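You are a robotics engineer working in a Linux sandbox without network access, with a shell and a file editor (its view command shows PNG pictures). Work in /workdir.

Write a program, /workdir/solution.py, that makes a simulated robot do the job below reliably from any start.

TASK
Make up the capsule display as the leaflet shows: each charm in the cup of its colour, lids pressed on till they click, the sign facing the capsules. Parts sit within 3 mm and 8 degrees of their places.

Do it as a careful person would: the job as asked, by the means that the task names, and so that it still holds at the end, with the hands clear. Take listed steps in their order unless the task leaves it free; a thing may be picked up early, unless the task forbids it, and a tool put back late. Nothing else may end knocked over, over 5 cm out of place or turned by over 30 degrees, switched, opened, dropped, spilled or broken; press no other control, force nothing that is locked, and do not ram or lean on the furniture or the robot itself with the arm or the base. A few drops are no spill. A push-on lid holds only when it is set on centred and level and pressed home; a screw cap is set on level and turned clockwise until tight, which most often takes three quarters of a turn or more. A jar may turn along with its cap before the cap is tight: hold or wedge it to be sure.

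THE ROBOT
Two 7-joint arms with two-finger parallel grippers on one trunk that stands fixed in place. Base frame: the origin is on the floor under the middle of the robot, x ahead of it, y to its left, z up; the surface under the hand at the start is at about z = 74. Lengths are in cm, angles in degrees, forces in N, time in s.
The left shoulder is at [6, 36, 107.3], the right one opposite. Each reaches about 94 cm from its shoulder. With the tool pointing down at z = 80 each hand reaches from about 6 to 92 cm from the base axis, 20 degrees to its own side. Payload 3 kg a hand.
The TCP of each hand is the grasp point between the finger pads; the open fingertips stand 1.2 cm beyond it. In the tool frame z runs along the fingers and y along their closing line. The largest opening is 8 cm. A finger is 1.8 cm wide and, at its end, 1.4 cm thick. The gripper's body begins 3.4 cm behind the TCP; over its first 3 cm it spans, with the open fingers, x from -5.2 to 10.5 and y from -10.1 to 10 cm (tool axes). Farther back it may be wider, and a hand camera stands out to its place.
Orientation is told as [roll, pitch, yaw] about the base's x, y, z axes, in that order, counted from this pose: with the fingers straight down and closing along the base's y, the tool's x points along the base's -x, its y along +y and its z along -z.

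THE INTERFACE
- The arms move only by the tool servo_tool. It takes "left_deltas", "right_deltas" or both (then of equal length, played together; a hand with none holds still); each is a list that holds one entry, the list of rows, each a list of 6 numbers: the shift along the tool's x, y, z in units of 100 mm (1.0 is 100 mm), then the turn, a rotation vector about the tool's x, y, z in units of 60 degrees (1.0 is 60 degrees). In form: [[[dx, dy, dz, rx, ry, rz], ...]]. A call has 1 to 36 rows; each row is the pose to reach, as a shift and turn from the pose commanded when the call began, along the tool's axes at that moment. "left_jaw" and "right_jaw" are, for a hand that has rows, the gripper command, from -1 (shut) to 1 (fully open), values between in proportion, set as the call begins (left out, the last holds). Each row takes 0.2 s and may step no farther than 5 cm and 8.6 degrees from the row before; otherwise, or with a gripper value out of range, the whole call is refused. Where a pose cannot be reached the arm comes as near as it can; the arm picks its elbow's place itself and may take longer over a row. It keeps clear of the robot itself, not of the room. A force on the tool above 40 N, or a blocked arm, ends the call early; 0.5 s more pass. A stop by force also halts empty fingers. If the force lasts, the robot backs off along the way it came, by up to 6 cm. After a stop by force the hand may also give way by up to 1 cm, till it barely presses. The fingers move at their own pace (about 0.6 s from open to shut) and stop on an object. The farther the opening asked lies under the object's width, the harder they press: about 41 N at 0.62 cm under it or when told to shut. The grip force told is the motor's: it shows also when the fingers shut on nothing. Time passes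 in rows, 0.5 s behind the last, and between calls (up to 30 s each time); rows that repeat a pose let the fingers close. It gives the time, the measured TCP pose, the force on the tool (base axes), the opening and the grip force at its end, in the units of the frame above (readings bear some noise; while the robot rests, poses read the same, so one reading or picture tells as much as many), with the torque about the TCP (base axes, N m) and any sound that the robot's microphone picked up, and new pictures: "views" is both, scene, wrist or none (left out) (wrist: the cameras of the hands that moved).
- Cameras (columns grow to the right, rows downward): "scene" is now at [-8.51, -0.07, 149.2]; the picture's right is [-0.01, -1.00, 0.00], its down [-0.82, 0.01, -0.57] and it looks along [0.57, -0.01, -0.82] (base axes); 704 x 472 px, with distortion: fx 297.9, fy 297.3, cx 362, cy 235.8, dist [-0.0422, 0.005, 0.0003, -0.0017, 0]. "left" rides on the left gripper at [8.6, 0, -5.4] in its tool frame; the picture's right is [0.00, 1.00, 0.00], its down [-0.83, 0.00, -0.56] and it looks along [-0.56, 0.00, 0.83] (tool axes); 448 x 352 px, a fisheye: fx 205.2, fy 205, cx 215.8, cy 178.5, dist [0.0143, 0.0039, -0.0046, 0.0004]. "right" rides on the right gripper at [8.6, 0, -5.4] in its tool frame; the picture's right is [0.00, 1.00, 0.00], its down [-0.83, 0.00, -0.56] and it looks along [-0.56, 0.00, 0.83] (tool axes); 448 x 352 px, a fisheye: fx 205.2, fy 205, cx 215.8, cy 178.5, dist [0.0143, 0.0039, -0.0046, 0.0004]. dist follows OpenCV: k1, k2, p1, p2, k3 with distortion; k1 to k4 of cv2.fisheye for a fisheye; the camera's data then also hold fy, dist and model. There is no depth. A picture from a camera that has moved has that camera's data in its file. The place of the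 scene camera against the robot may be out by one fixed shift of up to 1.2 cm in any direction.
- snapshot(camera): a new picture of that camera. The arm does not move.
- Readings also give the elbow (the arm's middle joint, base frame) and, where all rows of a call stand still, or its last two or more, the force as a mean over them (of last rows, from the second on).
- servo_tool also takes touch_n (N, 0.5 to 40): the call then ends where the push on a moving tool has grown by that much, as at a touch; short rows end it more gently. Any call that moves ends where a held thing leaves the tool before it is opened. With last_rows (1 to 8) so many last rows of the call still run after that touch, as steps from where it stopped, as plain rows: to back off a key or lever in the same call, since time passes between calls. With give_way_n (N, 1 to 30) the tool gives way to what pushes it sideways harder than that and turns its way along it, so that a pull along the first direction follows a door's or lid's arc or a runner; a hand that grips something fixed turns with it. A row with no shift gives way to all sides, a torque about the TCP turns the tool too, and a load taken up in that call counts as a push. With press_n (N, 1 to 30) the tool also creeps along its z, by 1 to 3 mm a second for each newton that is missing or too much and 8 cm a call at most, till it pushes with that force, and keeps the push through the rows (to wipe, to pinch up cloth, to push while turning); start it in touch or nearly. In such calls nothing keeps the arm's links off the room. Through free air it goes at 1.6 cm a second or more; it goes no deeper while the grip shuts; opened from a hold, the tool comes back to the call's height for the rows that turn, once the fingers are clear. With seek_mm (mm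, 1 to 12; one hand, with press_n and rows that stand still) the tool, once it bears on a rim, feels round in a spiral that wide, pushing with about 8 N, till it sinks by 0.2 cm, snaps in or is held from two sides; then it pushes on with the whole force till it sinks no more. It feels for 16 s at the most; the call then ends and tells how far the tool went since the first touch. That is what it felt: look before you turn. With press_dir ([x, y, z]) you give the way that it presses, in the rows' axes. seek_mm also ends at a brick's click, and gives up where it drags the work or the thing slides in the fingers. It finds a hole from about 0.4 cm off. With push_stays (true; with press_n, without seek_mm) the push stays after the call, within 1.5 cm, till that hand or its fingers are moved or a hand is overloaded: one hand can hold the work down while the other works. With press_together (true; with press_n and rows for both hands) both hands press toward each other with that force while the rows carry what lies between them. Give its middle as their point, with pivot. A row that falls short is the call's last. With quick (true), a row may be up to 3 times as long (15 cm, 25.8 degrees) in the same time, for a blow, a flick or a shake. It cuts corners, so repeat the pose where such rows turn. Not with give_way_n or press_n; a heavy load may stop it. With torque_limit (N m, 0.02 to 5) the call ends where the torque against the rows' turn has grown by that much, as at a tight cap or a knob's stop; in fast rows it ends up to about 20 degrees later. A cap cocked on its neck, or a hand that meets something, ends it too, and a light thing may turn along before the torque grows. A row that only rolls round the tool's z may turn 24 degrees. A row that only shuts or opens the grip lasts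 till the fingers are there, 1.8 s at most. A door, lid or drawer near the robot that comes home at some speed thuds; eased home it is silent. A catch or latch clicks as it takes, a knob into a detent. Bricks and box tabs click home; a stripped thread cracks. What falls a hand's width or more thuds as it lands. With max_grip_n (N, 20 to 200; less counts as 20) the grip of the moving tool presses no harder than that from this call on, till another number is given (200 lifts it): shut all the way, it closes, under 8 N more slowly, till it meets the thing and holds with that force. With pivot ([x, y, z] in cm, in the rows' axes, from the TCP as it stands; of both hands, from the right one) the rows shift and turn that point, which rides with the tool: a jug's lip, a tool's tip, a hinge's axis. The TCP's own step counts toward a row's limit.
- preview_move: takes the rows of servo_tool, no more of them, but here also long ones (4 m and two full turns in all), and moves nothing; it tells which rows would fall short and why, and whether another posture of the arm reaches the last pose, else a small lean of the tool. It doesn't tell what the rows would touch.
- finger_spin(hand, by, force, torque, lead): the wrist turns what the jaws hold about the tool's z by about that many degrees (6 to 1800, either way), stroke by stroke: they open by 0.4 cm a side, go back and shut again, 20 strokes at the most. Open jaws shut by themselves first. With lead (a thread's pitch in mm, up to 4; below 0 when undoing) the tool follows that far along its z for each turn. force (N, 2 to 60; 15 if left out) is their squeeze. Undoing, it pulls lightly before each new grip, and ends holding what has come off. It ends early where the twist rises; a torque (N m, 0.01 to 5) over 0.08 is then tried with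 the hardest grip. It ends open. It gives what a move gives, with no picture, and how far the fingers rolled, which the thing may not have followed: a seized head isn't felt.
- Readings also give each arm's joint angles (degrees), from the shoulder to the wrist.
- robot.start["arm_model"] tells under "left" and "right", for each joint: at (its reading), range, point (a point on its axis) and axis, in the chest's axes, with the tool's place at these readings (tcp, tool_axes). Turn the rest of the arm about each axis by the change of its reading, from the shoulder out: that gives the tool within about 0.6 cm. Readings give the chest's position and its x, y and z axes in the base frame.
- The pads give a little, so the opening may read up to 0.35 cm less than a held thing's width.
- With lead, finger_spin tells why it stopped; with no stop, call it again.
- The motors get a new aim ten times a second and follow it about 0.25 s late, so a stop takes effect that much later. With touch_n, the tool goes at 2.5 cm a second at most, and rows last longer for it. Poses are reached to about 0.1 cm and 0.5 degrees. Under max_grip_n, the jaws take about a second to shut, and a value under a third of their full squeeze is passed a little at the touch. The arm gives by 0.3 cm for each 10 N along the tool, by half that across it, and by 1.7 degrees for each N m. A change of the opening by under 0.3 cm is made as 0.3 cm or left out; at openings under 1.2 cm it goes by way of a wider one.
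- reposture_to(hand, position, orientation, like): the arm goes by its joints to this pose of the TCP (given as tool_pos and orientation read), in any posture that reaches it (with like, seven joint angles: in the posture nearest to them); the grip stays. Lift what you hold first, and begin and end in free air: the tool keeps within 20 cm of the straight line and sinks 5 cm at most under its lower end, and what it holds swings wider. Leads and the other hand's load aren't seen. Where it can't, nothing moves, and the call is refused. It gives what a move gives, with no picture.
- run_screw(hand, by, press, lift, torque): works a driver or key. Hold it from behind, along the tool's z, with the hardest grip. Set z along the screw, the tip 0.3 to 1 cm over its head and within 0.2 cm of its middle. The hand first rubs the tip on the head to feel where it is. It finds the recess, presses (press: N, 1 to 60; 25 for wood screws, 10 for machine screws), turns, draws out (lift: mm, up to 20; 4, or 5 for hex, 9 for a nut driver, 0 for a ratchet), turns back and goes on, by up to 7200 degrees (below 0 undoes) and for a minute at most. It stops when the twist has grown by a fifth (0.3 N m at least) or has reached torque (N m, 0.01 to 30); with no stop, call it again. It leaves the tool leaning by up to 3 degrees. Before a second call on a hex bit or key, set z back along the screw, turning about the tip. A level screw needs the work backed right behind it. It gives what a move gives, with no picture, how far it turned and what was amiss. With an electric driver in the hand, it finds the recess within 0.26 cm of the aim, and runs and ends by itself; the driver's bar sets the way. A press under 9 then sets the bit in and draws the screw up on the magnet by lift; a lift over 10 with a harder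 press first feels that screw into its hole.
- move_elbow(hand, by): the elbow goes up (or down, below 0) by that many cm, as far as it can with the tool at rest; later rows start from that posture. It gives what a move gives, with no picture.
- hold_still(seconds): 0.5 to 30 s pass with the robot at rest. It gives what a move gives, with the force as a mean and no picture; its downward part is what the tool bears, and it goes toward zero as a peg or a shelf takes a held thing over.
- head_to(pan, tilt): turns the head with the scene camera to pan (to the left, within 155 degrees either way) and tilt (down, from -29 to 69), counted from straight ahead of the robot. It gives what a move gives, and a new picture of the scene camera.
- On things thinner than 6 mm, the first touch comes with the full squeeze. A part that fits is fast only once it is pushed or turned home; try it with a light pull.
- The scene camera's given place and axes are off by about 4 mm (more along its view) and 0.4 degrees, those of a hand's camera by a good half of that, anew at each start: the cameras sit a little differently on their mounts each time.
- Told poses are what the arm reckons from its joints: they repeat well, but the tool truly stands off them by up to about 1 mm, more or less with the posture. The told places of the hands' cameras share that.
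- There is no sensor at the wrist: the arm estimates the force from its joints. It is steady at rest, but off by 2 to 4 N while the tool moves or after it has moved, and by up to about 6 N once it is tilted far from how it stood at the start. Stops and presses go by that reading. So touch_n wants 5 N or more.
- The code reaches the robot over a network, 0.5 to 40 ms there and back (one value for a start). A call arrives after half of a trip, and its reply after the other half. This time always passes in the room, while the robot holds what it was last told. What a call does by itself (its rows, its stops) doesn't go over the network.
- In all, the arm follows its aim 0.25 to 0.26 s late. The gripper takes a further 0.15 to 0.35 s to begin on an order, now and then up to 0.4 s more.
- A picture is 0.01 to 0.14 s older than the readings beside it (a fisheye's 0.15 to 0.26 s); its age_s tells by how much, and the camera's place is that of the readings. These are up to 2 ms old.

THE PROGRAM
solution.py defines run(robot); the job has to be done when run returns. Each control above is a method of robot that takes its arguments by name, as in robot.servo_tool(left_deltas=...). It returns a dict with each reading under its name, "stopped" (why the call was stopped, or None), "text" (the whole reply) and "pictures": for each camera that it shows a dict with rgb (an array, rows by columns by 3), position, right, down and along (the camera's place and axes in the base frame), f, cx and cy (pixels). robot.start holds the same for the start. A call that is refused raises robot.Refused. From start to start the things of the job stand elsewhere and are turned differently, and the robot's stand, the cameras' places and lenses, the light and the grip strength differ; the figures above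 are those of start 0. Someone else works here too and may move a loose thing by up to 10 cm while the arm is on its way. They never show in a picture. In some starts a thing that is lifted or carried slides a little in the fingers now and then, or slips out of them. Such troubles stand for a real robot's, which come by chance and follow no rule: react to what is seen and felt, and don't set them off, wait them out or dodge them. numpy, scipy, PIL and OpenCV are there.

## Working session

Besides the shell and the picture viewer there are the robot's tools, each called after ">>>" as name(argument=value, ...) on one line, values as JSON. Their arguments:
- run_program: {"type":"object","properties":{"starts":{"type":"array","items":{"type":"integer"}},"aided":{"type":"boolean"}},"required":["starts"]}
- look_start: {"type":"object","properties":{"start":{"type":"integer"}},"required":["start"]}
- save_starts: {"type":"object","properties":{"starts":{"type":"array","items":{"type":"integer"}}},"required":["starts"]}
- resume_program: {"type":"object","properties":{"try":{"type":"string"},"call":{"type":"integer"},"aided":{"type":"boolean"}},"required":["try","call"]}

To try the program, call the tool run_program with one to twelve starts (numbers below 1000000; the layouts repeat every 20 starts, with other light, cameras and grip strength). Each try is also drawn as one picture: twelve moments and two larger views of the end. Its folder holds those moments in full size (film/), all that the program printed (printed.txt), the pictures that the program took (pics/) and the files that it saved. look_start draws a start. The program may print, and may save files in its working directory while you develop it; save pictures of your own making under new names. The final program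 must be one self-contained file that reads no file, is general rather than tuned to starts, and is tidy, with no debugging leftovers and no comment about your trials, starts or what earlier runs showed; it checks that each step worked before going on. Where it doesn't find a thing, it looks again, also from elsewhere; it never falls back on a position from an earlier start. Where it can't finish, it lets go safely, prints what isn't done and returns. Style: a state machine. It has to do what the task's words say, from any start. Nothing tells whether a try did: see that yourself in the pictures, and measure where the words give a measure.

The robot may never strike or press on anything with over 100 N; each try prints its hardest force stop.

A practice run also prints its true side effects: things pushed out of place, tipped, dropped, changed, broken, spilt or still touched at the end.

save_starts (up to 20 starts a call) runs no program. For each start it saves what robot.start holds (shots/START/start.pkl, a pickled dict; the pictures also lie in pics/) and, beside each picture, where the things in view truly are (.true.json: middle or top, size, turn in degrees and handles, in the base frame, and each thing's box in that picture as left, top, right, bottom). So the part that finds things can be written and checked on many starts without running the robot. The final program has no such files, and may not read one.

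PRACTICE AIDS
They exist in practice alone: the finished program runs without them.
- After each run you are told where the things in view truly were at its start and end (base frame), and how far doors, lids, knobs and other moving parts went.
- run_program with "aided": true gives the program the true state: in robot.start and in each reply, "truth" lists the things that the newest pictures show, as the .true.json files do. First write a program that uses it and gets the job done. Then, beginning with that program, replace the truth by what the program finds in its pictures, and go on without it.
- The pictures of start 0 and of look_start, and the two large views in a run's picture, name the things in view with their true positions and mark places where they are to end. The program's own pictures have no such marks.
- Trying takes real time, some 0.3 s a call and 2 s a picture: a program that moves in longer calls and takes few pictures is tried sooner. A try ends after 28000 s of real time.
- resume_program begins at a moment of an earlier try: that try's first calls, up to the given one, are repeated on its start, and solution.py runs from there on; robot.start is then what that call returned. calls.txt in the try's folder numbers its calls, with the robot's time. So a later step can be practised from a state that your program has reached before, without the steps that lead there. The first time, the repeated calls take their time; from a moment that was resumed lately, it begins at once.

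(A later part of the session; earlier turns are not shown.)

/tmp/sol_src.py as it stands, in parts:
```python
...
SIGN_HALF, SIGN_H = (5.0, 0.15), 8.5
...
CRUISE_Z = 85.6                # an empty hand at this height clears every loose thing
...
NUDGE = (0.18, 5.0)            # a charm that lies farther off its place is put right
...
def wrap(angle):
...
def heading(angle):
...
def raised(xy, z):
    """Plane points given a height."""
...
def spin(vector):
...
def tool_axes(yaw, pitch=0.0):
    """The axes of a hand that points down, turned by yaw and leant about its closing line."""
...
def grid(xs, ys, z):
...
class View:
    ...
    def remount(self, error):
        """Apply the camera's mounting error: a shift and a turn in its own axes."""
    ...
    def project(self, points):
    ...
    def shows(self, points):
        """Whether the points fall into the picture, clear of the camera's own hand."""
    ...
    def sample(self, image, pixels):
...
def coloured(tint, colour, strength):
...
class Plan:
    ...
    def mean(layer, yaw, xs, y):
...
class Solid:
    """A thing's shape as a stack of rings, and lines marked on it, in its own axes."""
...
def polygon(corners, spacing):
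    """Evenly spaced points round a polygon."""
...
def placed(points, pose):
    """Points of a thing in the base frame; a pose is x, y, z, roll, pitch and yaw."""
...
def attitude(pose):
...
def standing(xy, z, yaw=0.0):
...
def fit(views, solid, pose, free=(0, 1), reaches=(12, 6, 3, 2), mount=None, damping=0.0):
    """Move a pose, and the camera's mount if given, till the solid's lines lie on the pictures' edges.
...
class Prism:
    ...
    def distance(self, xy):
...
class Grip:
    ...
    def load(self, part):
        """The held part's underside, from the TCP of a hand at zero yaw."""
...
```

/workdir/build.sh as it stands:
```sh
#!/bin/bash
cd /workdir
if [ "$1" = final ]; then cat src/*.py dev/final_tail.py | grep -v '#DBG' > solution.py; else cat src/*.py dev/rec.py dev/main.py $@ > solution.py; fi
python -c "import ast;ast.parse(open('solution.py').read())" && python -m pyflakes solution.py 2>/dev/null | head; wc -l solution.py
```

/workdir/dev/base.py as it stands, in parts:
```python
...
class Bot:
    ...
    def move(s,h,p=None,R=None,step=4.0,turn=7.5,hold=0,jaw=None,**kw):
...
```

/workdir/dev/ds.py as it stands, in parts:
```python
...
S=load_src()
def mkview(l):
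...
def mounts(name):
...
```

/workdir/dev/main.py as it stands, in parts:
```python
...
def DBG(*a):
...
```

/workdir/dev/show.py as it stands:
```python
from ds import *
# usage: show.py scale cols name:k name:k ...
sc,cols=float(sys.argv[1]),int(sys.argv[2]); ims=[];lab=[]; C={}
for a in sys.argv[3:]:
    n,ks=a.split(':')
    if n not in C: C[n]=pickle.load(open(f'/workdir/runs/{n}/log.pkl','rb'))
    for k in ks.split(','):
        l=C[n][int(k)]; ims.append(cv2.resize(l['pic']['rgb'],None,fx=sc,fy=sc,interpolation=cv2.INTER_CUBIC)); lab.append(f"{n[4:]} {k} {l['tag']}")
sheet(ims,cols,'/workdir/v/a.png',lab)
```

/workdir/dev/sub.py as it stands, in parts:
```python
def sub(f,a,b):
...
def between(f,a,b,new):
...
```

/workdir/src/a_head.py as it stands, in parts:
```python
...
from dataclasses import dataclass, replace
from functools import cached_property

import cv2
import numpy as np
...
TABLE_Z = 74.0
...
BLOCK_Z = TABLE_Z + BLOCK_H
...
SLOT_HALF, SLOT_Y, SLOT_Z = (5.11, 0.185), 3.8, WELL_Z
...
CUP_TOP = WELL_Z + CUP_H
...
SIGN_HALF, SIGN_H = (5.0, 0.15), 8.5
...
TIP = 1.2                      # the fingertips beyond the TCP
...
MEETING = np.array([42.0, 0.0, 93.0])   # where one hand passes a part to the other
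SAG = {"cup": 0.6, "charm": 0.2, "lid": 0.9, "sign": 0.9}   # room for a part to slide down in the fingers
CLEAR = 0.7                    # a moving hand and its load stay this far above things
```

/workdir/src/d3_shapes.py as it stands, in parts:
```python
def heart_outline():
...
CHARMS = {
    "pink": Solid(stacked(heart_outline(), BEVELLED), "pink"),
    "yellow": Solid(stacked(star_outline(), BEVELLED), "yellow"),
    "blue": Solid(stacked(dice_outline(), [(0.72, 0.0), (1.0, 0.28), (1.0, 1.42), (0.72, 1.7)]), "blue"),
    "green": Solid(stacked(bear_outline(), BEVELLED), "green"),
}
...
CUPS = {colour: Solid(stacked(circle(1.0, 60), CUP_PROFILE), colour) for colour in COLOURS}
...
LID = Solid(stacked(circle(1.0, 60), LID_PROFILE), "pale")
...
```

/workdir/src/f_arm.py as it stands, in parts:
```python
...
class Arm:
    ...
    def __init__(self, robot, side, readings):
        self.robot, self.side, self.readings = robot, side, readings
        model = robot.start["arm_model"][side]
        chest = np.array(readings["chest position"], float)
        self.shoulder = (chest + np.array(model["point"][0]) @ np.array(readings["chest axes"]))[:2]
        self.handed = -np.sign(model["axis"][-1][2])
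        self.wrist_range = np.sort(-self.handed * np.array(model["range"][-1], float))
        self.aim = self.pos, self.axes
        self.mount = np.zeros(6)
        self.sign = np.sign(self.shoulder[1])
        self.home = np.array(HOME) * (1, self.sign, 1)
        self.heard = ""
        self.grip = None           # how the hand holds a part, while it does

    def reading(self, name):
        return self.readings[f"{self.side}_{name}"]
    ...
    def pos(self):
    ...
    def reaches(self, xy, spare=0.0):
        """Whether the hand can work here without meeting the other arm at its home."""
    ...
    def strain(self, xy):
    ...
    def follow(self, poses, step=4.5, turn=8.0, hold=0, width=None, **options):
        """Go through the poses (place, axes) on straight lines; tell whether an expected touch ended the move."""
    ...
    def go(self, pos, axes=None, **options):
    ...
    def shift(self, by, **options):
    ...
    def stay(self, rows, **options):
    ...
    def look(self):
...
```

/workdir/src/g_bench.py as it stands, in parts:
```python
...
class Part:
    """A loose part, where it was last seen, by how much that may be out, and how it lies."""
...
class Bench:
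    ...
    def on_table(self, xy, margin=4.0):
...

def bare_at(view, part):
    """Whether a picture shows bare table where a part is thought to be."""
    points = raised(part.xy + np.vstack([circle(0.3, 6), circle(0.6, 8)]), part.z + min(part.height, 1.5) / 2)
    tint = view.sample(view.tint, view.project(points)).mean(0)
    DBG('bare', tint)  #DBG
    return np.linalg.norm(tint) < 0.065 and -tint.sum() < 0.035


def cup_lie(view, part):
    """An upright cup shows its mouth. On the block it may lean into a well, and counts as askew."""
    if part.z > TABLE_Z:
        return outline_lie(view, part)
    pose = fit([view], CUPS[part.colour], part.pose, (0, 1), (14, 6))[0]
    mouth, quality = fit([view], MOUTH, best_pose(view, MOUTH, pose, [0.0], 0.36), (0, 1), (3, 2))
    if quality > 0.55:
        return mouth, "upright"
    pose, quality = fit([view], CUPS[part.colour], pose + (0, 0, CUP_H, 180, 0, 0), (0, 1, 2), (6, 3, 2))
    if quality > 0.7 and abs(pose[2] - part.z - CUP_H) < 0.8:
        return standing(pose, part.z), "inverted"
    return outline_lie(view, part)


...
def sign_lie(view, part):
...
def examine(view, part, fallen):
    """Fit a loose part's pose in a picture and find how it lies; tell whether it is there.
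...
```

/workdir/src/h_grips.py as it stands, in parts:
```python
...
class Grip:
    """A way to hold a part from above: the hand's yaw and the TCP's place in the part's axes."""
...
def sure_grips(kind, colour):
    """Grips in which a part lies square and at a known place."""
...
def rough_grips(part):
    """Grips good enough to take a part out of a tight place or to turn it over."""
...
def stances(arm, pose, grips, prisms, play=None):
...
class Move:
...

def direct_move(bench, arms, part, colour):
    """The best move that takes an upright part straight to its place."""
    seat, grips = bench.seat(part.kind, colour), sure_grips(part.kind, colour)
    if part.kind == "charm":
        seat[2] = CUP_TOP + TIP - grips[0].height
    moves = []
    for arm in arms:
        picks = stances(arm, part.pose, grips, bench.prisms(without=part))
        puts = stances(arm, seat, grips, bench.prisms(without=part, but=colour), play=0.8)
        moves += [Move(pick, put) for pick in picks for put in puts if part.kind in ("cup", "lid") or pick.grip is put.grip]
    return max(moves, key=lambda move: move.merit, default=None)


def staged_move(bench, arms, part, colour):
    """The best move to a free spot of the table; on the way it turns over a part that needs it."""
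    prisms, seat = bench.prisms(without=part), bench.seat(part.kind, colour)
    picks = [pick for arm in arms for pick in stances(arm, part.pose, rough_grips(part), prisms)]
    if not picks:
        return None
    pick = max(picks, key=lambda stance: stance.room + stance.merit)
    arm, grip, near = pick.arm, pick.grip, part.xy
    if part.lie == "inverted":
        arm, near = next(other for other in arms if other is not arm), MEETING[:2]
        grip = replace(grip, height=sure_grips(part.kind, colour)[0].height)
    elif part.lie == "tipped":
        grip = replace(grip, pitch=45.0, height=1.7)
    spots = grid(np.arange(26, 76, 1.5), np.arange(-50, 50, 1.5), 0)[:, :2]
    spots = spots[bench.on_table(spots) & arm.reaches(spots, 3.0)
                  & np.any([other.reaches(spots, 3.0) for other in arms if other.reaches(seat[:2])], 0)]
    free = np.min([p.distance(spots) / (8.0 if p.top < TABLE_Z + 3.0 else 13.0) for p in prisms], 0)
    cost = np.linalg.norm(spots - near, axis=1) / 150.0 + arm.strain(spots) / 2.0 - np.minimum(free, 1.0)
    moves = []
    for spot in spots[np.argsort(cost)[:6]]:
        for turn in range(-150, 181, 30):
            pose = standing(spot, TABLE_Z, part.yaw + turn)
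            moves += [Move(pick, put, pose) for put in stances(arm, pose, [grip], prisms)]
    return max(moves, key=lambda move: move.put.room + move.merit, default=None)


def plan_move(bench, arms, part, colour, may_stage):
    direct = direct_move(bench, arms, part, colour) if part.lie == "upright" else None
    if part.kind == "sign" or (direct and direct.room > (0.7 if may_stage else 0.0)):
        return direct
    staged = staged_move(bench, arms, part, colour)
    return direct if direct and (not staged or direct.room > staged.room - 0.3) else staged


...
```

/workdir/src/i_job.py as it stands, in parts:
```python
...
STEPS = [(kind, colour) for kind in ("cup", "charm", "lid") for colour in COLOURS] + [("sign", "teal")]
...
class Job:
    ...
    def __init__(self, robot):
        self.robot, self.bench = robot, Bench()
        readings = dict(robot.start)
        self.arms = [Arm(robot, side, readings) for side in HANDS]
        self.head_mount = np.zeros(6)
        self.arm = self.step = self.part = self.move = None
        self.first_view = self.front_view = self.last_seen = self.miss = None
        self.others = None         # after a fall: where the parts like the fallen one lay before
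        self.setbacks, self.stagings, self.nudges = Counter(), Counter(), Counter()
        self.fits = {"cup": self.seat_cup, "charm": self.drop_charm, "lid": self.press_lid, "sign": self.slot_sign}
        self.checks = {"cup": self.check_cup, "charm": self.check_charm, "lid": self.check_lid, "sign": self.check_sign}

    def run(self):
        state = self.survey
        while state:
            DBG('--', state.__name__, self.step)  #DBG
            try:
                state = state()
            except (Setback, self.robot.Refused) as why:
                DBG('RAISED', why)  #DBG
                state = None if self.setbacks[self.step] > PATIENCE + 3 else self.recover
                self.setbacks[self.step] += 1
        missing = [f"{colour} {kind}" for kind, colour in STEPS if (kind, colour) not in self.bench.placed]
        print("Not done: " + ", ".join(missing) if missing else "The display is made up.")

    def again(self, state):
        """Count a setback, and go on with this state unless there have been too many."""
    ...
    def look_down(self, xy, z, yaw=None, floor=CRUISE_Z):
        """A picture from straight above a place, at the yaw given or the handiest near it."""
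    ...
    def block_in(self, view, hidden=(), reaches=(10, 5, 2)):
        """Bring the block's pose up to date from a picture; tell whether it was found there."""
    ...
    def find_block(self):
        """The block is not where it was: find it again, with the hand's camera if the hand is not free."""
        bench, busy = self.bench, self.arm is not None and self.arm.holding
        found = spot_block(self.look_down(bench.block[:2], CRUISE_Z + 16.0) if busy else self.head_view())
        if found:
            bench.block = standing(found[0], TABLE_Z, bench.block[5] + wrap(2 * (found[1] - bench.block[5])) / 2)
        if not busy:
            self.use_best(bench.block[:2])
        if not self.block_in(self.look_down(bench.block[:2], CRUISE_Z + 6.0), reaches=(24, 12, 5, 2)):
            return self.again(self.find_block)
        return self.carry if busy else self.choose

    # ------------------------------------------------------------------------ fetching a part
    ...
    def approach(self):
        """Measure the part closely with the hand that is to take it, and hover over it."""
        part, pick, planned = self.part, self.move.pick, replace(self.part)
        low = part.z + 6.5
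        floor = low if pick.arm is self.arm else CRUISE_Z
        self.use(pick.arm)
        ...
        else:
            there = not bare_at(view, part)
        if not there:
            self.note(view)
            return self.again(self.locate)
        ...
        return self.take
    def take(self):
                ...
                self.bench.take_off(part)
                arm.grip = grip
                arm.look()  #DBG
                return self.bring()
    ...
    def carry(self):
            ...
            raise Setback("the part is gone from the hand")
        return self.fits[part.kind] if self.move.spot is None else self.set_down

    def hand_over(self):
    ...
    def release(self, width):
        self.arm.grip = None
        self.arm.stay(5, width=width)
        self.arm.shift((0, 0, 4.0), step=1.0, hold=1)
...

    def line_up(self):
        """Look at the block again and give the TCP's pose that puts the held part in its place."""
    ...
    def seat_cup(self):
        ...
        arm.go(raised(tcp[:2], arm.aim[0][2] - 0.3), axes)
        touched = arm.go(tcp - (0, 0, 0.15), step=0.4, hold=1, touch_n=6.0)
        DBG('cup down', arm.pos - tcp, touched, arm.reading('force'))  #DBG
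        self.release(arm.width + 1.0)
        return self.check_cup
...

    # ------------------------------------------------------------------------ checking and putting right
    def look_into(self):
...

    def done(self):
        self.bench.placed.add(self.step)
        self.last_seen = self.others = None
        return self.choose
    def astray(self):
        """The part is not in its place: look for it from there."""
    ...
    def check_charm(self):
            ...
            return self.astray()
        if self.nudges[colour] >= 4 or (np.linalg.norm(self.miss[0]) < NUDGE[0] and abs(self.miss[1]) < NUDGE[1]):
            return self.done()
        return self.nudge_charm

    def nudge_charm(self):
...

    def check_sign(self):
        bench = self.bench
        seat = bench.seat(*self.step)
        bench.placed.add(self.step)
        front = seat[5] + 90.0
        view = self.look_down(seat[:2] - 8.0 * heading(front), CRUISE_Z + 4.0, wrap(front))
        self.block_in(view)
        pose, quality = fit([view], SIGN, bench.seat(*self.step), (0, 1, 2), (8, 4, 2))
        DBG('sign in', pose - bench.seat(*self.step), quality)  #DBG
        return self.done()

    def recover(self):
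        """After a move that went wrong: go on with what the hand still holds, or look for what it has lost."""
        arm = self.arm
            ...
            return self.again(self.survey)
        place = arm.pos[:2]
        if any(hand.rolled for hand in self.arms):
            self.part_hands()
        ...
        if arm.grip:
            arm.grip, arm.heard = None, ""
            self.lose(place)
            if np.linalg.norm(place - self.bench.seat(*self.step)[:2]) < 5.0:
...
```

```bash
cd /workdir/dev; cat > t_err.py <<'E'
from ds import *
np.set_printoptions(precision=2,suppress=True,linewidth=200)
R=S.Rotation; rows=[]
for f in sorted(glob.glob('/workdir/runs/01[46]*/calls.pkl')):
    st,C=pickle.load(open(f,'rb')); prev=None
    for k,(n,kw,r) in enumerate(C):
        if n!='servo_tool': continue
        h='left' if 'left_deltas' in kw else 'right'
        p=np.array(r[h+'_tool_pos']); A=R.from_euler('xyz',r[h+'_orientation'],degrees=True).as_matrix()@S.TOOL_DOWN
        d=np.array(kw[h+'_deltas'][0][-1])
        if prev is not None and prev[0]==h and kw.get('touch_n')==7.0 and not r['stopped']:
            rows.append(np.r_[(p-prev[1]-prev[2]@d[:3]*10)[:2],(prev[2]@d[:3]*10)[:2]])
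        prev=h,p,A
rows=np.array(rows); print(len(rows),rows.std(0),np.abs(rows).max(0))
E
python t_err.py; grep -h gripped ../runs/01[46]*/debug.txt | sed 's/.*\[//; s/\].*//' | awk '{a+=$1*$1;b+=$2*$2;n++} END{print sqrt(a/n),sqrt(b/n),n}'; python calls.py 016_start7 259 272 | cut -c1-130
```

```text
98 [0.04 0.03 0.02 0.02] [0.09 0.1  0.14 0.16]
0.0559792 0.0551898 98
259 snap right
260 servo r 4 {'right_jaw': 0.55} [58.31, -35.24, 79.4] [0.0, 0.3, -39.9] w 6.1 F [-1.0, 1.4, 0.3] J   
261 servo r 1 {} [58.35, -35.24, 78.92] [0.1, 0.3, -39.9] w 6.1 F [-0.5, 2.3, 0.6] J   
262 servo r 8 {'touch_n': 7.0} [58.34, -35.27, 75.57] [0.0, 0.3, -39.9] w 6.1 F [0.0, 2.8, 1.8] J   
263 servo r 8 {'max_grip_n': 30.0, 'right_jaw': -1.0} [58.34, -35.26, 75.56] [0.1, 0.3, -39.9] w 4.31 F [-0.1, 2.7, 1.6] J   
264 snap right
265 servo r 29 {} [57.89, -12.37, 81.34] [0.4, 0.1, -59.8] w 4.68 F [-1.6, 2.1, 1.5] J   
266 snap right
267 servo r 1 {} [57.97, -12.37, 81.14] [0.3, 0.1, -60.3] w 4.7 F [-0.4, 1.2, 0.0] J   
268 servo r 10 {'touch_n': 6.0} [57.97, -12.36, 79.22] [0.4, 0.1, -60.3] w 4.7 F [0.1, 0.5, 3.2] J  stopped in row 9 (right hand):
269 servo r 6 {'press_n': 10.0} [58.01, -12.31, 79.17] [0.4, 0.1, -60.2] w 4.7 F [-2.2, -0.2, 9.3] J   
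270 servo r 6 {'press_n': 24.0} [57.96, -12.34, 78.95] [0.4, 0.0, -60.3] w 4.68 F [-6.1, -2.2, 22.6] J   snap
271 servo r 5 {'right_jaw': 0.41999999999999993} [57.93, -12.36, 78.99] [0.4, 0.1, -60.3] w 5.68 F [-1.4, 1.1, 0.6] J   
```

```bash
cd /workdir/dev; cat > /tmp/ed.py <<'E'
from sub import *
f='/workdir/src/d3_shapes.py'
between(f,'def heart_outline():','def star_outline','''def heart_outline():
    t = -np.linspace(0, 2 * np.pi, 400)
    y = 13 * np.cos(t) - 5 * np.cos(2 * t) - 2 * np.cos(3 * t) - np.cos(4 * t)
    curve = 0.077 * np.c_[16 * np.sin(t) ** 3, y + 1.3]
    run = np.r_[0, np.cumsum(np.linalg.norm(np.diff(curve, axis=0), axis=1))]
    return curve[np.searchsorted(run, np.linspace(0.25, run[-1] - 0.25, 56))]


def bear_outline():
    angle = np.arange(0, 360, 6.0)
    return heading(angle) * (0.98 + 0.42 * np.exp(-((np.abs(angle - 90) - 42) / 12.0) ** 2))[:, None]


''')
E
cat sub.py; PYTHONPATH=. python /tmp/ed.py; sed -n 1,22p ../src/d3_shapes.py
cat > t_hov.py <<'E'
from ds import *
np.set_printoptions(precision=2,suppress=True,linewidth=200)
import collections; out=collections.defaultdict(list)
for f in sorted(glob.glob('/workdir/runs/01[46]*/debug.txt')):
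    name=f.split('/')[-2]; log=pickle.load(open(f.replace('debug.txt','log.pkl'),'rb')); M=mounts(name); last=None
    for ln in open(f):
        m=re.match(r'    measure (\w+) \[(.*)\] upright',ln)
        if m: last=np.array(m[2].split(),float)
        m=re.match(r"-- take \('(\w+)', '(\w+)'\) call \d+ pic (\d+)",ln)
        if m and m[1]!='sign':
            l=log[int(m[3])-1]; v=mkview(l).remount(M[l['cam']])
            sol={'cup':S.CUPS.get(m[2]),'charm':S.CHARMS.get(m[2]),'lid':S.LID}[m[1]]
            p,q=S.fit([v],sol,last,(0,1),(6,3,2)); r=[np.linalg.norm((p-last)[:2]),q]
            for d in(0.8,1.5,6):
                fake=last+np.r_[S.heading(np.random.uniform(0,360))*d,0,0,0,0]; p,q=S.fit([v],sol,fake,(0,1),(6,3,2)); r+=[np.linalg.norm((p-fake)[:2]),q]
            out[m[1]].append(r)
for k,r in out.items():
    r=np.array(r); print(k,len(r)); print(' shift',np.sort(r[:,0])[-8:],'\n q',np.sort(r[:,1])[:8])
    for j in(2,4,6): print('  fake q where shift<.35',np.sort(r[r[:,j]<0.35,j+1])[-6:])
E
python t_hov.py
```

```text
def sub(f,a,b):
    f='/workdir/src/'+f; s=open(f).read(); assert s.count(a)==1,(f,s.count(a),a); open(f,'w').write(s.replace(a,b))
def between(f,a,b,new):
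    f='/workdir/src/'+f; s=open(f).read(); i=s.index(a); j=len(s) if b is None else s.index(b,i); open(f,'w').write(s[:i]+new+s[j:])


def heart_outline():
    t = -np.linspace(0, 2 * np.pi, 64, endpoint=False)
    y = 13 * np.cos(t) - 5 * np.cos(2 * t) - 2 * np.cos(3 * t) - np.cos(4 * t)
    return 0.075 * np.c_[16 * np.sin(t) ** 3, y + 1.3]


def bear_outline():
    angle = np.arange(0, 360, 6.0)
    return heading(angle) * (1.0 + 0.38 * np.exp(-((np.abs(angle - 90) - 39) / 12.0) ** 2))[:, None]


def star_outline():
    return polygon(heading(90 + 36.0 * np.arange(10)) * np.tile([1.25, 0.58], 5)[:, None], 0.12)


def dice_outline():
    return polygon(np.vstack([turned([(0.85, -0.57), (0.85, 0.57)], 90 * k) for k in range(4)]), 0.12)


BEVELLED = [(0.92, 0.0), (1.0, 0.12), (1.0, 1.18), (0.92, 1.3)]
cup 26
 shift [0.06 0.06 0.07 0.08 0.08 0.08 0.1  0.17] 
 q [0.   0.92 0.92 0.93 0.93 0.95 0.95 0.95]
  fake q where shift<.35 []
  fake q where shift<.35 [0.08 0.1  0.1  0.12 0.12 0.2 ]
  fake q where shift<.35 [0.02 0.02 0.06 0.07 0.07 0.11]
charm 55
 shift [0.09 0.09 0.09 0.1  0.1  0.11 0.15 0.17] 
 q [0.45 0.45 0.45 0.5  0.52 0.53 0.53 0.55]
  fake q where shift<.35 [0.3  0.33 0.33 0.38 0.42 0.44]
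  fake q where shift<.35 [0.2  0.22 0.25 0.25 0.27 0.28]
  fake q where shift<.35 [0.   0.   0.   0.   0.1  0.19]
lid 17
 shift [0.11 0.12 0.12 0.12 0.13 0.14 0.14 0.15] 
 q [0.37 0.4  0.45 0.47 0.48 0.52 0.57 0.57]
  fake q where shift<.35 [0.17 0.2 ]
  fake q where shift<.35 [0.18 0.18 0.23 0.25 0.25 0.28]
  fake q where shift<.35 [0.12 0.13 0.13 0.16 0.17 0.21]Traceback (most recent call last):
  File "/tmp/ed.py", line 3, in <module>
    between(f,'def heart_outline():','def star_outline','''def heart_outline():
    ~~~~~~~^^^^^^^^^^^^^^^^^^^^^^^^^^^^^^^^^^^^^^^^^^^^^^^^^^^^^^^^^^^^^^^^^^^^
        t = -np.linspace(0, 2 * np.pi, 400)
        ^^^^^^^^^^^^^^^^^^^^^^^^^^^^^^^^^^^
    ...<10 lines>...
    
    
    ''')
    ^^^^
  File "/workdir/dev/sub.py", line 4, in between
    f='/workdir/src/'+f; s=open(f).read(); i=s.index(a); j=len(s) if b is None else s.index(b,i); open(f,'w').write(s[:i]+new+s[j:])
                           ~~~~^^^
FileNotFoundError: [Errno 2] No such file or directory: '/workdir/src//workdir/src/d3_shapes.py'
```

```bash
cd /workdir/dev; sed -i "s#f='/workdir/src/d3_shapes.py'#f='d3_shapes.py'#" /tmp/ed.py; PYTHONPATH=. python /tmp/ed.py; cat > /tmp/ed.py <<'E'
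from sub import *
f='g_bench.py'
between(f,'def bare_at(','def cup_lie','''def still_there(view, part):
    """Whether a picture shows an upright part's outline where it was measured."""
    solid = LID if part.kind == "lid" else (CUPS if part.kind == "cup" else CHARMS)[part.colour]
    pose, quality = fit([view], solid, part.pose, (0, 1), (6, 3, 2))
    DBG('still there', pose - part.pose, quality)  #DBG
    return quality > 0.33 and np.linalg.norm(pose[:2] - part.xy) < 0.35


''')
f='h_grips.py'
between(f,'def direct_move(','def plan_move(','''def direct_move(bench, arms, part, colour):
    """The best move that takes an upright part straight to its place."""
    seat, grips = bench.seat(part.kind, colour), sure_grips(part.kind, colour)
    prisms = bench.prisms(without=part, but=colour)

    def puts(arm):
        return stances(arm, seat, grips, prisms, play=0.8)

    if part.kind == "charm":
        seat[2] = CUP_TOP + TIP - grips[0].height
        if all(put.room < 0.5 for arm in arms for put in puts(arm)):
            grips += [Grip(yaw, (0, 0), grips[0].height, 2.4, penalty=0.3) for yaw in range(0, 360, 10)]
    moves = []
    for arm in arms:
        pairs = product(stances(arm, part.pose, grips, bench.prisms(without=part)), puts(arm))
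        moves += [Move(pick, put) for pick, put in pairs if part.kind in ("cup", "lid") or pick.grip is put.grip]
    return max(moves, key=lambda move: move.merit, default=None)


def staged_move(bench, arms, part, colour, pick=None):
    """The best move to a free spot of the table; on the way it turns over a part that needs it."""
    prisms, seat = bench.prisms(without=part), bench.seat(part.kind, colour)
    picks = [pick] if pick else [found for arm in arms for found in stances(arm, part.pose, rough_grips(part), prisms)]
    if not picks:
        return None
    pick = max(picks, key=lambda stance: stance.room + stance.merit)
    arm, grip, near = pick.arm, pick.grip, part.xy
    if part.lie == "inverted":
        arm, near = next(other for other in arms if other is not arm), MEETING[:2]
        grip = replace(grip, height=sure_grips(part.kind, colour)[0].height)
    elif part.lie == "tipped":
        grip = replace(grip, pitch=45.0, height=1.7)
    spots = grid(np.arange(26, 76, 1.5), np.arange(-50, 50, 1.5), 0)[:, :2]
    spots = spots[bench.on_table(spots) & arm.reaches(spots, 3.0)
                  & np.any([other.reaches(spots, 3.0) for other in arms if other.reaches(seat[:2])], 0)]
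    free = np.min([p.distance(spots) / (8.0 if p.top < TABLE_Z + 3.0 else 13.0) for p in prisms], 0)
    cost = np.linalg.norm(spots - near, axis=1) / 150.0 + arm.strain(spots) / 2.0 - np.minimum(free, 1.0)
    moves = []
    for spot in spots[np.argsort(cost)[:6]]:
        for turn in range(-150, 181, 30):
            pose = standing(spot, TABLE_Z, part.yaw + turn)
            moves += [Move(pick, put, pose) for put in stances(arm, pose, [grip], prisms)]
    return max(moves, key=lambda move: move.put.room + move.merit, default=None)


''')
sub(f,'''    if part.kind == "sign" or (direct and direct.room > (0.7 if may_stage else 0.0)):
        return direct
''','''    if part.kind == "sign" or (direct and direct.pick.room > min(direct.put.room - 0.1, 0.7 if may_stage else 0.0)):
        return direct
''')
sub('a_head.py','from functools import cached_property\n','from functools import cached_property\nfrom itertools import product\n')
sub('f_arm.py','''        self.grip = None           # how the hand holds a part, while it does
''','''        self.grip = None           # how the hand holds a part, while it does
        self.offset = 0.0          # how far along its x the hand was off the grip's place when it shut
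''')
f='i_job.py'
sub(f,'''        self.first_view = self.front_view = self.last_seen = self.miss = None
''','''        self.first_view = self.front_view = self.last_seen = self.doubted = self.target = self.miss = None
        self.block_checked = False
        self.flawed = []
''')
sub(f,'''        missing = [f"{colour} {kind}" for kind, colour in STEPS if (kind, colour) not in self.bench.placed]
''','''        missing = [f"{step[1]} {step[0]}" for step in STEPS if step not in self.bench.placed or step in self.flawed]
''')
sub(f,'''        return self.carry if busy else self.choose
''','''        self.block_checked = busy
        return self.carry if busy else self.choose
''')
sub(f,'''            there = not bare_at(view, part)
        if not there:
''','''            there = part.lie != "upright" or still_there(view, part)
        if not there and (self.doubted is None or np.linalg.norm(part.xy - self.doubted) > 0.3):
            self.doubted = part.xy
''')
sub(f,'''                arm.grip = grip
''','''                arm.grip, arm.offset = grip, (arm.pos - tcp) @ arm.axes[:, 0]
''')
sub(f,'''        return self.fits[part.kind] if self.move.spot is None else self.set_down
''','''        return self.line_up if self.move.spot is None else self.set_down

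    def put_aside(self):
        """The part sits badly in the fingers: stand it on the table, to take it anew."""
        arm = self.arm
        arm.shift((0, 0, 2.5), step=0.8, hold=1)
        pick = replace(self.move.pick, arm=arm, grip=arm.grip, yaw=arm.yaw)
        self.move = staged_move(self.bench, self.arms, replace(self.part, xy=arm.pos[:2]), self.step[1], pick) or self.move
        return self.again(self.carry)
''')
between(f,'    def line_up(self):','    # ------------------------------------------------------------------------ checking','''    # ------------------------------------------------------------------------ fitting it
    def line_up(self):
        """Look at the block again, and bring the held part right above its place."""
        arm, part, grip, bench = self.arm, self.part, self.move.put.grip, self.bench
        if not self.block_checked:
            load, before = arm.grip.load(part), bench.seat(*self.step)
            held = arm.pos + np.vstack([load, load + (0, 0, part.height + SAG[part.kind])]) @ spin([0, 0, arm.yaw]).T
            if not self.block_in(arm.look(), [held]) or np.any(np.abs(bench.seat(*self.step) - before) > BLOCK_DRIFT):
                return self.again(self.find_block)
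        self.block_checked = False
        seat = bench.seat(*self.step)
        axes = tool_axes(seat[5] + grip.yaw)
        tcp = grip.tcp(seat) + arm.offset * axes[:, 0]
        arm.go(raised(tcp[:2], arm.aim[0][2] - 0.2), axes, hold=1)
        self.target = tcp + raised(tcp[:2] - arm.pos[:2], 0.0), axes
        return self.fits[part.kind]

    def seat_cup(self):
        arm, (tcp, _) = self.arm, self.target
        touched = arm.go(tcp - (0, 0, 0.15), step=0.4, hold=1, touch_n=6.0)  #DBG
        DBG('cup down', arm.pos - tcp, touched, arm.reading('force'))  #DBG
        self.release(arm.width + 1.0)
        return self.check_cup

    def drop_charm(self):
        """The fingers do not fit into the cup: they let the charm go at its rim."""
        arm, tcp = self.arm, raised(self.target[0][:2], CUP_TOP + TIP + 0.1)
        arm.go(tcp, step=0.4, hold=2, touch_n=6.0)
        DBG('charm down', arm.pos - tcp, arm.readings['stopped'] is not None, arm.reading('force'))  #DBG
        self.release(arm.width + 0.45)
        return self.check_charm

    def press_lid(self):
        """Press the lid on till it clicks, feeling round for the cup's neck if it bears on the rim."""
        arm, (tcp, _) = self.arm, self.target
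        arm.heard = ""
        arm.go(tcp - (0, 0, 0.3), step=0.3, hold=1, touch_n=6.0)
        DBG('lid down', arm.pos - tcp, arm.readings['stopped'] is not None, arm.reading('force'), arm.width)  #DBG
        for press in LID_PRESSES:
            arm.stay(6, **press)
            DBG('press', press, arm.pos - tcp, arm.reading('force'), arm.width, arm.heard, arm.readings['stopped'])  #DBG
            if "snap" in arm.heard:
                self.release(arm.width + 1.0)
                return self.check_lid
            if arm.pos[2] > tcp[2] + 0.8:
                break
        return self.put_aside

    def slot_sign(self):
        """Feel for the block's top, set one corner of the sign into the slot, slide it to the slot's end and level it."""
        arm, (tcp, axes) = self.arm, self.target
        beside = tcp + raised(0.8 * heading(self.bench.block[5] + 90.0), BLOCK_Z - SLOT_Z)
        arm.go(raised(beside[:2], arm.aim[0][2]))
        arm.go(beside - (0, 0, 0.3), step=0.3, touch_n=6.0)
        arm.stay(5, press_n=7.0)
        corner = np.array([SIGN_HALF[0], 0.0, arm.pos[2] - BLOCK_Z])
        end = tcp + axes @ corner
        DBG('probe', arm.pos - beside, arm.reading('force'))  #DBG

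        def pose(inset, depth, lean):
            leant = axes @ spin([0, -lean, 0])
            return raised(end[:2] - inset * axes[:2, 0], BLOCK_Z - depth) - leant @ corner, leant

        arm.shift((0, 0, 0.8))
        arm.go(*pose(0.8, -0.6, 7.0), turn=3.0, hold=1)
        if arm.go(*pose(0.8, 0.65, 7.0), step=0.2, hold=1, touch_n=6.0) and arm.pos[2] > pose(0.8, 0.3, 7.0)[0][2]:
            DBG('corner', arm.pos - pose(0.8, 0.0, 7.0)[0], arm.reading('force'))  #DBG
            arm.stay(8, press_n=8.0, seek_mm=3)
            DBG('seek', arm.pos - pose(0.8, 0.0, 7.0)[0], arm.reading('force'), arm.readings['stopped'])  #DBG
            end += axes[:, 1] * ((arm.pos - pose(0.8, 0.0, 7.0)[0]) @ axes[:, 1])
        if arm.pos[2] < pose(0.8, 0.25, 7.0)[0][2]:
            arm.follow([pose(0.8, 0.65, 7.0), pose(-0.25, 0.65, 6.0)], step=0.2, hold=1)
            arm.follow([pose(-0.25, 0.65, lean) for lean in range(5, -1, -1)] + [pose(-0.1, 0.85, 0.0), pose(0.0, 1.2, 0.0)],
                       step=0.2, hold=1, touch_n=8.0)
            arm.stay(6, press_n=9.0)
        DBG('sign down', arm.pos - pose(0.0, BLOCK_Z - SLOT_Z, 0.0)[0], arm.reading('force'))  #DBG
        if arm.pos[2] > SLOT_Z + corner[2] + 0.25:
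            arm.go(arm.aim[0] + (0, 0, 2.0), axes, step=0.5, turn=3.0, hold=1)
            return self.again(self.find_block)
        self.release(2.4)
        return self.check_sign

''')
sub(f,'''        touched = arm.go(tcp - (0, 0, 0.15), step=0.4, hold=1, touch_n=6.0)  #DBG
        DBG('cup down', arm.pos - tcp, touched, arm.reading('force'))  #DBG
''','''        arm.go(tcp - (0, 0, 0.15), step=0.4, hold=1, touch_n=6.0)
        DBG('cup down', arm.pos - tcp, arm.readings['stopped'] is not None, arm.reading('force'))  #DBG
''')
sub('a_head.py','''CLEAR = 0.7 ''','''BLOCK_DRIFT = np.array([0.3, 0.3, 0.3, 0.9, 0.9, 0.9])   # a larger change of the block's pose calls for a better look
LID_PRESSES = ({"press_n": 10.0}, {"press_n": 24.0}, {"press_n": 24.0, "seek_mm": 3}, {"press_n": 28.0})
CLEAR = 0.7 ''')
E
PYTHONPATH=. python /tmp/ed.py; cat e_fault.py | head -3; cat e_sign.py | head -5; cd ..; ./build.sh
```

```text
# ---- experiment: let parts fall on the way


# ---- experiment: the slot's tolerance
STEPS=STEPS[-1:]
class Job(Job):
1828 solution.py
```

```bash
cd /workdir/dev; cat > /tmp/ed.py <<'E'
from sub import *
sub('h_grips.py','direct.pick.room > min(direct.put.room - 0.1, 0.7 if may_stage else 0.0))','direct.room > (0.7 if may_stage else 0.0))')
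f='i_job.py'
sub(f,'''        arm.heard = ""
        arm.go(tcp - (0, 0, 0.3)''','''        arm.go(tcp - (0, 0, 0.3)''')
sub(f,'arm.grip, arm.offset = grip, (arm.pos - tcp) @ arm.axes[:, 0]','arm.grip, arm.offset, arm.heard = grip, (arm.pos - tcp) @ arm.axes[:, 0], ""')
sub(f,'''        place = arm.pos[:2]
''','''        if arm.grip and self.step[0] == "lid" and "snap" in arm.heard:
            self.release(arm.grip.width + 1.0)
            return self.check_lid
        place = arm.pos[:2]
''')
sub(f,'''            arm.grip, arm.heard = None, ""
''','''            arm.grip = None
''')
E
PYTHONPATH=. python /tmp/ed.py; grep -n -A22 "locate ('sign'" ../runs/016_start0/debug.txt | cut -c1-150; N=$(python -c "
import pickle;print(len(pickle.load(open('/workdir/runs/016_start0/log.pkl','rb'))))"); python show.py 1.1 3 016_start0:$((N-5)),$((N-4)),$((N-3)),$((N-2)),$((N-1)),4
```

```text
292:-- locate ('sign', 'teal') call 338 pic 97 t 664.6
293-    measure sign [ 42.83 -17.14  74.6    0.     0.   -64.83] upright
294--- plan ('sign', 'teal') call 340 pic 98 t 671.1
295-    move upright left Grip(yaw=0, xy=(0, 0), height=5.9, width=0.3, force=60.0, penalty=0.0, pitch=0.0, play=2.2) -64.83 2.0 -89.99 2.0 None
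296--- approach ('sign', 'teal') call 340 pic 98 t 671.1
297-    sign [ 42.89 -17.09  74.6    0.     0.   -65.54] 0.64
298--- take ('sign', 'teal') call 342 pic 99 t 675.5
299-    gripped [-0.01  0.02  0.02] 0.25 41.2
300--- carry ('sign', 'teal') call 347 pic 100 t 682.8
301-    carried 84.0 0.25
302--- slot_sign ('sign', 'teal') call 348 pic 100 t 690.2
303-    block [ 0.06  0.01  0.    0.    0.   -0.08] 0.97
304-    corner False [-0.04  0.04 -0.69] [-1.9, -0.5, -1.0]
305-    sign down True [-0.01  0.22  0.03] [-1.3, 0.4, -0.8]
306--- check_sign ('sign', 'teal') call 355 pic 101 t 701.5
307-    block [-0.04  0.07  0.    0.    0.    0.21] 0.98
308-    sign in [-0.16  0.06  0.11  0.    0.    0.  ] 0.66
309--- choose ('sign', 'teal') call 357 pic 102 t 705.7
310--- finish None call 357 pic 102 t 705.7
```

View /workdir/v/a.png

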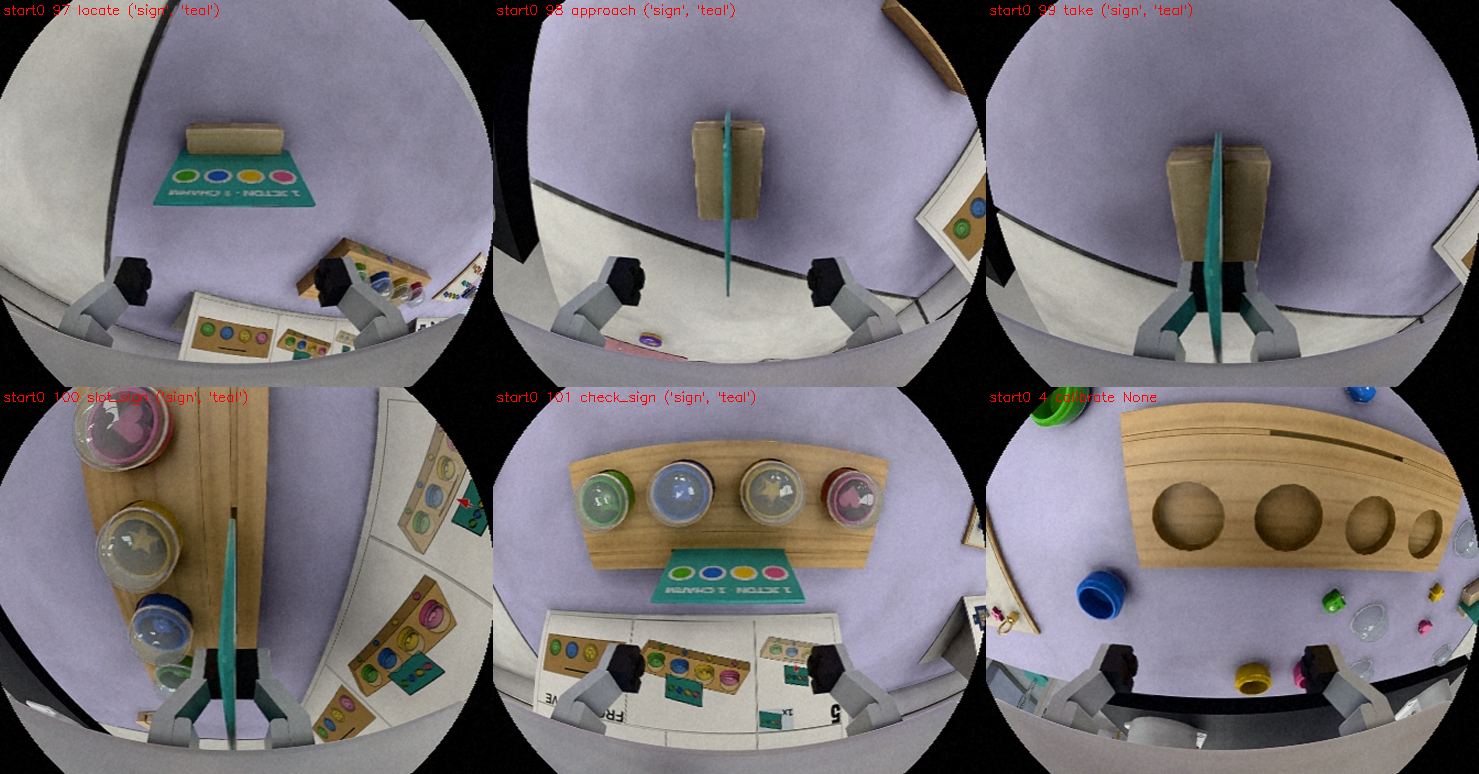

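```bash
cd /workdir/dev; cat > /tmp/ed.py <<'E'
from sub import *
between('d3_shapes.py','SIGN = Solid','MOUTH =','''SIGN_EDGE = polygon([(4.9, 1.8), (4.9, SIGN_H), (-4.9, SIGN_H), (-4.9, 1.8)], 0.25)[:-38]   # all but its hidden foot
SIGN = Solid([np.insert(SIGN_EDGE, 1, y, axis=1) for y in (SIGN_HALF[1], -SIGN_HALF[1])], "teal")
''')
between('g_bench.py','def sign_lie(','def examine','''def sign_lie(view, part):
    """The sign's print is on the side away from its y; its back is plain."""
    pose, quality = fit([view], SIGN, part.pose, (0, 1, 5), (16, 8, 4, 2))
    face = np.insert(grid(np.linspace(-4, 4, 25), np.linspace(2.5, 7.8, 16), 0)[:, :2], 1, 0.0, axis=1)
    printed = np.mean(~coloured(view.sample(view.tint, view.project(placed(face, pose))), "teal", 0.45))
    DBG('sign face', quality, printed)  #DBG
    if (printed > 0.08) != ((view.pos - pose[:3]) @ attitude(pose)[:, 1] < 0):
        pose[5] = wrap(pose[5] + 180.0)
    return pose, "upright" if quality > 0.45 else None


''')
E
PYTHONPATH=. python /tmp/ed.py; cat > t_sg2.py <<'E'
from ds import *
np.set_printoptions(precision=2,suppress=True,linewidth=200)
print(S.SIGN_EDGE[[0,-1]])
D=[]; S.DBG=lambda *a: D.append(a)
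for f in sorted(glob.glob('/workdir/runs/01[0-6]*/log.pkl')):
    name=f.split('/')[-2]; log=pickle.load(open(f,'rb')); M=mounts(name); n={True:0,False:0}
    for k,l in enumerate(log):
        if l['cam']=='scene' or not l['truth'] or l['cam'] not in M: continue
        for t in l['truth']:
            if t['name']=='capsule sign' and t['tilt']<5:
                pose=S.standing(t['centre'][:2],t['foot_top_z'][0],t['yaw']); e=(np.array(l['pic']['position'])-pose[:3])@S.attitude(pose)
                if 5<abs(e[1])<16 and abs(e[0])<9 and n[e[1]<0]<1:
                    v=mkview(l).remount(M[l['cam']])
                    if not v.shows(S.placed(S.SIGN.rings[1],pose)).all(): continue
                    n[e[1]<0]+=1
                    p,lie=S.sign_lie(v,S.Part('sign','teal',pose[:2]+np.random.normal(0,.3,2),pose[5]+3,pose[2]))
                    print(name,k,e.round(),np.array(D[-1][1:]),(p-pose)[[0,1,5]])
E
python t_sg2.py
```

```text
[[ 4.9  1.8]
 [-4.9  1.8]]
011_start1 11 [ 0. -8. 19.] [1.  0.4] [ 0.03 -0.11 -0.22]
011_start13 9 [ 0. -8. 19.] [1.   0.41] [-0.13 -0.03 -0.16]
011_start2 9 [-0. -8. 18.] [1.  0.4] [-0.03  0.03 -0.3 ]
011_start5 9 [ 0. -8. 18.] [1.  0.4] [-0.16 -0.25 -0.11]
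012_start1 34 [ 0. -8. 20.] [1.   0.42] [ 0.03 -0.1  -0.31]
012_start13 37 [-0. -8. 19.] [0.99 0.41] [-0.16 -0.04 -0.24]
012_start5 45 [ 0. -8. 19.] [1.  0.4] [-0.12 -0.22 -0.07]
013_start2 21 [  8. -15.  16.] [0.99 0.39] [0.1  0.08 0.22]
016_start0 97 [ 0. -8. 19.] [1.   0.38] [-0.06 -0.02  0.17]
```

```bash
cd /workdir/dev; sed -i 's/if 5<abs(e\[1\])<16 and abs(e\[0\])<9 and n\[e\[1\]<0\]<1:/if 4<e[1]<30 and abs(e[0])<e[1]*2.5 and n[False]<2:/' t_sg2.py; python t_sg2.py | head -20
```

```text
[[ 4.9  1.8]
 [-4.9  1.8]]
010_start17 3 [-13.  10.  16.] [0.99 0.  ] [-0.02  0.09 -1.42]
010_start17 8 [-12.   9.  17.] [0.99 0.  ] [ 0.05 -0.09 -0.8 ]
011_start13 3 [-16.   9.  16.] [0.99 0.  ] [ 0.13  0.12 -0.34]
011_start13 8 [-16.   9.  17.] [0.99 0.  ] [-0.08 -0.03 -0.45]
012_start13 3 [-16.   9.  16.] [0.99 0.  ] [ 0.17  0.12 -0.4 ]
012_start13 8 [-16.   9.  17.] [0.99 0.  ] [-0.1  -0.02 -0.6 ]
014_start0 45 [-13.   6.  17.] [1.   0.03] [ 0.02  0.11 -0.44]
014_start2 84 [-21.   9.  32.] [0.98 0.75] [  0.04  -0.09 179.54]
014_start2 85 [-19.  12.  22.] [0.99 0.  ] [ 0.06  0.15 -0.87]
015_start13 3 [-16.   9.  16.] [0.99 0.  ] [ 0.15  0.13 -0.39]
015_start13 8 [-16.   9.  17.] [0.99 0.  ] [-0.02  0.01 -0.54]
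016_start0 44 [-12.   6.  16.] [0.98 0.01] [ 0.04  0.1  -0.34]
```

```bash
cd /workdir/dev; cat > /tmp/ed.py <<'E'
from sub import *
f='g_bench.py'
sub(f,'"teal", 0.45))','"teal", 0.35))')
sub(f,'(printed > 0.08)','(printed > 0.15)')
sub(f,'"upright" if quality > 0.45 else None','"upright" if quality > 0.6 else None')
f='i_job.py'
between(f,'    def check_sign(self):','    def recover','''    def check_sign(self):
        bench = self.bench
        seat = bench.seat(*self.step)
        sign, front = Part("sign", "teal", seat[:2], seat[5], seat[2]), seat[5] + 90.0
        bench.placed.add(self.step)
        view = self.look_down(seat[:2] - 8.0 * heading(front), CRUISE_Z + 4.0, wrap(front))
        if not examine(view, sign, False):
            bench.placed.remove(self.step)
            return self.astray()
        DBG('sign in', sign.pose - seat)  #DBG
        return self.done(np.linalg.norm(sign.xy - seat[:2]) < 0.6 and abs(wrap(sign.yaw - seat[5])) < 8.0)

''')
sub(f,'''    def done(self):
        self.bench.placed.add(self.step)
''','''    def done(self, well=True):
        self.bench.placed.add(self.step)
        self.flawed += [self.step] * (not well)
''')
sub(f,'''        if self.nudges[colour] >= 4 or (np.linalg.norm(self.miss[0]) < NUDGE[0] and abs(self.miss[1]) < NUDGE[1]):
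            return self.done()
        return self.nudge_charm
''','''        off = max(np.linalg.norm(self.miss[0]) / NUDGE[0], abs(self.miss[1]) / NUDGE[1])
        return self.nudge_charm if off > 1.0 and self.nudges[colour] < 6 else self.done(off < 1.6)
''')
E
PYTHONPATH=. python /tmp/ed.py; grep -h "charm in" ../runs/016*/debug.txt | cut -c14-130; cd ..; ./build.sh dev/e_fault.py
```

```text
[-0.04  0.02 -0.38  0.    0.    0.  ] (array([ 0.28, -0.45]), np.float64(-1.8564690359389147)) 0.72
[ 0.09 -0.05 -0.38  0.    0.    0.  ] (array([ 0.03, -0.08]), np.float64(0.6528527948318015)) 0.77
[-0.03 -0.01 -0.38  0.    0.    0.  ] (array([ 0.05, -0.06]), np.float64(-0.39949231844184396)) 0.91
[-0.08  0.1  -0.38  0.    0.    0.  ] (array([ 0.27, -0.31]), np.float64(-0.1848715171843196)) 1.0
[ 0.05 -0.05 -0.38  0.    0.    0.  ] (array([ 0.17, -0.16]), np.float64(-0.3532777602858346)) 1.0
[ 0.09 -0.06 -0.38  0.    0.    0.  ] (array([ 0.04, -0.05]), np.float64(-0.7727338534198225)) 0.98
[ 0.1  -0.11 -0.38  0.    0.    0.  ] (array([-0.11, -0.29]), np.float64(0.8493168607460007)) 0.6
[ 0.1  -0.13 -0.38  0.    0.    0.  ] (array([-0.07, -0.07]), np.float64(-0.7970357467662552)) 0.72
[ 0.02  0.08 -0.38  0.    0.    0.  ] (array([-0.05, -0.05]), np.float64(-0.9028345277444032)) 0.8
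[ 0.04  0.06 -0.38  0.    0.    0.  ] (array([-0.01,  0.05]), np.float64(-0.2606375499611886)) 0.83
[ 0.02  0.07 -0.38  0.    0.    0.  ] (array([ 0.35, -0.04]), np.float64(2.923963259455718)) 0.98
[ 0.09  0.04 -0.38  0.    0.    0.  ] (array([ 0.03, -0.04]), np.float64(0.9730702580294519)) 1.0
[ 0.01 -0.01 -0.38  0.    0.    0.  ] (array([0.05, 0.35]), np.float64(0.5513376361976157)) 0.8
[ 0.03  0.1  -0.38  0.    0.    0.  ] (array([-0.03,  0.14]), np.float64(-0.5511666060478433)) 0.8
[ 0.04  0.11 -0.38  0.    0.    0.  ] (array([-0.1 ,  0.01]), np.float64(-0.05575051618188809)) 0.96
[ 0.03 -0.12 -0.38  0.    0.    0.  ] (array([ 0.11, -0.11]), np.float64(2.1939082087298516)) 0.98
[ 0.08 -0.05 -0.38  0.    0.    0.  ] (array([ 0.03, -0.08]), np.float64(-2.2365123089776944)) 0.78
1860 solution.py
```

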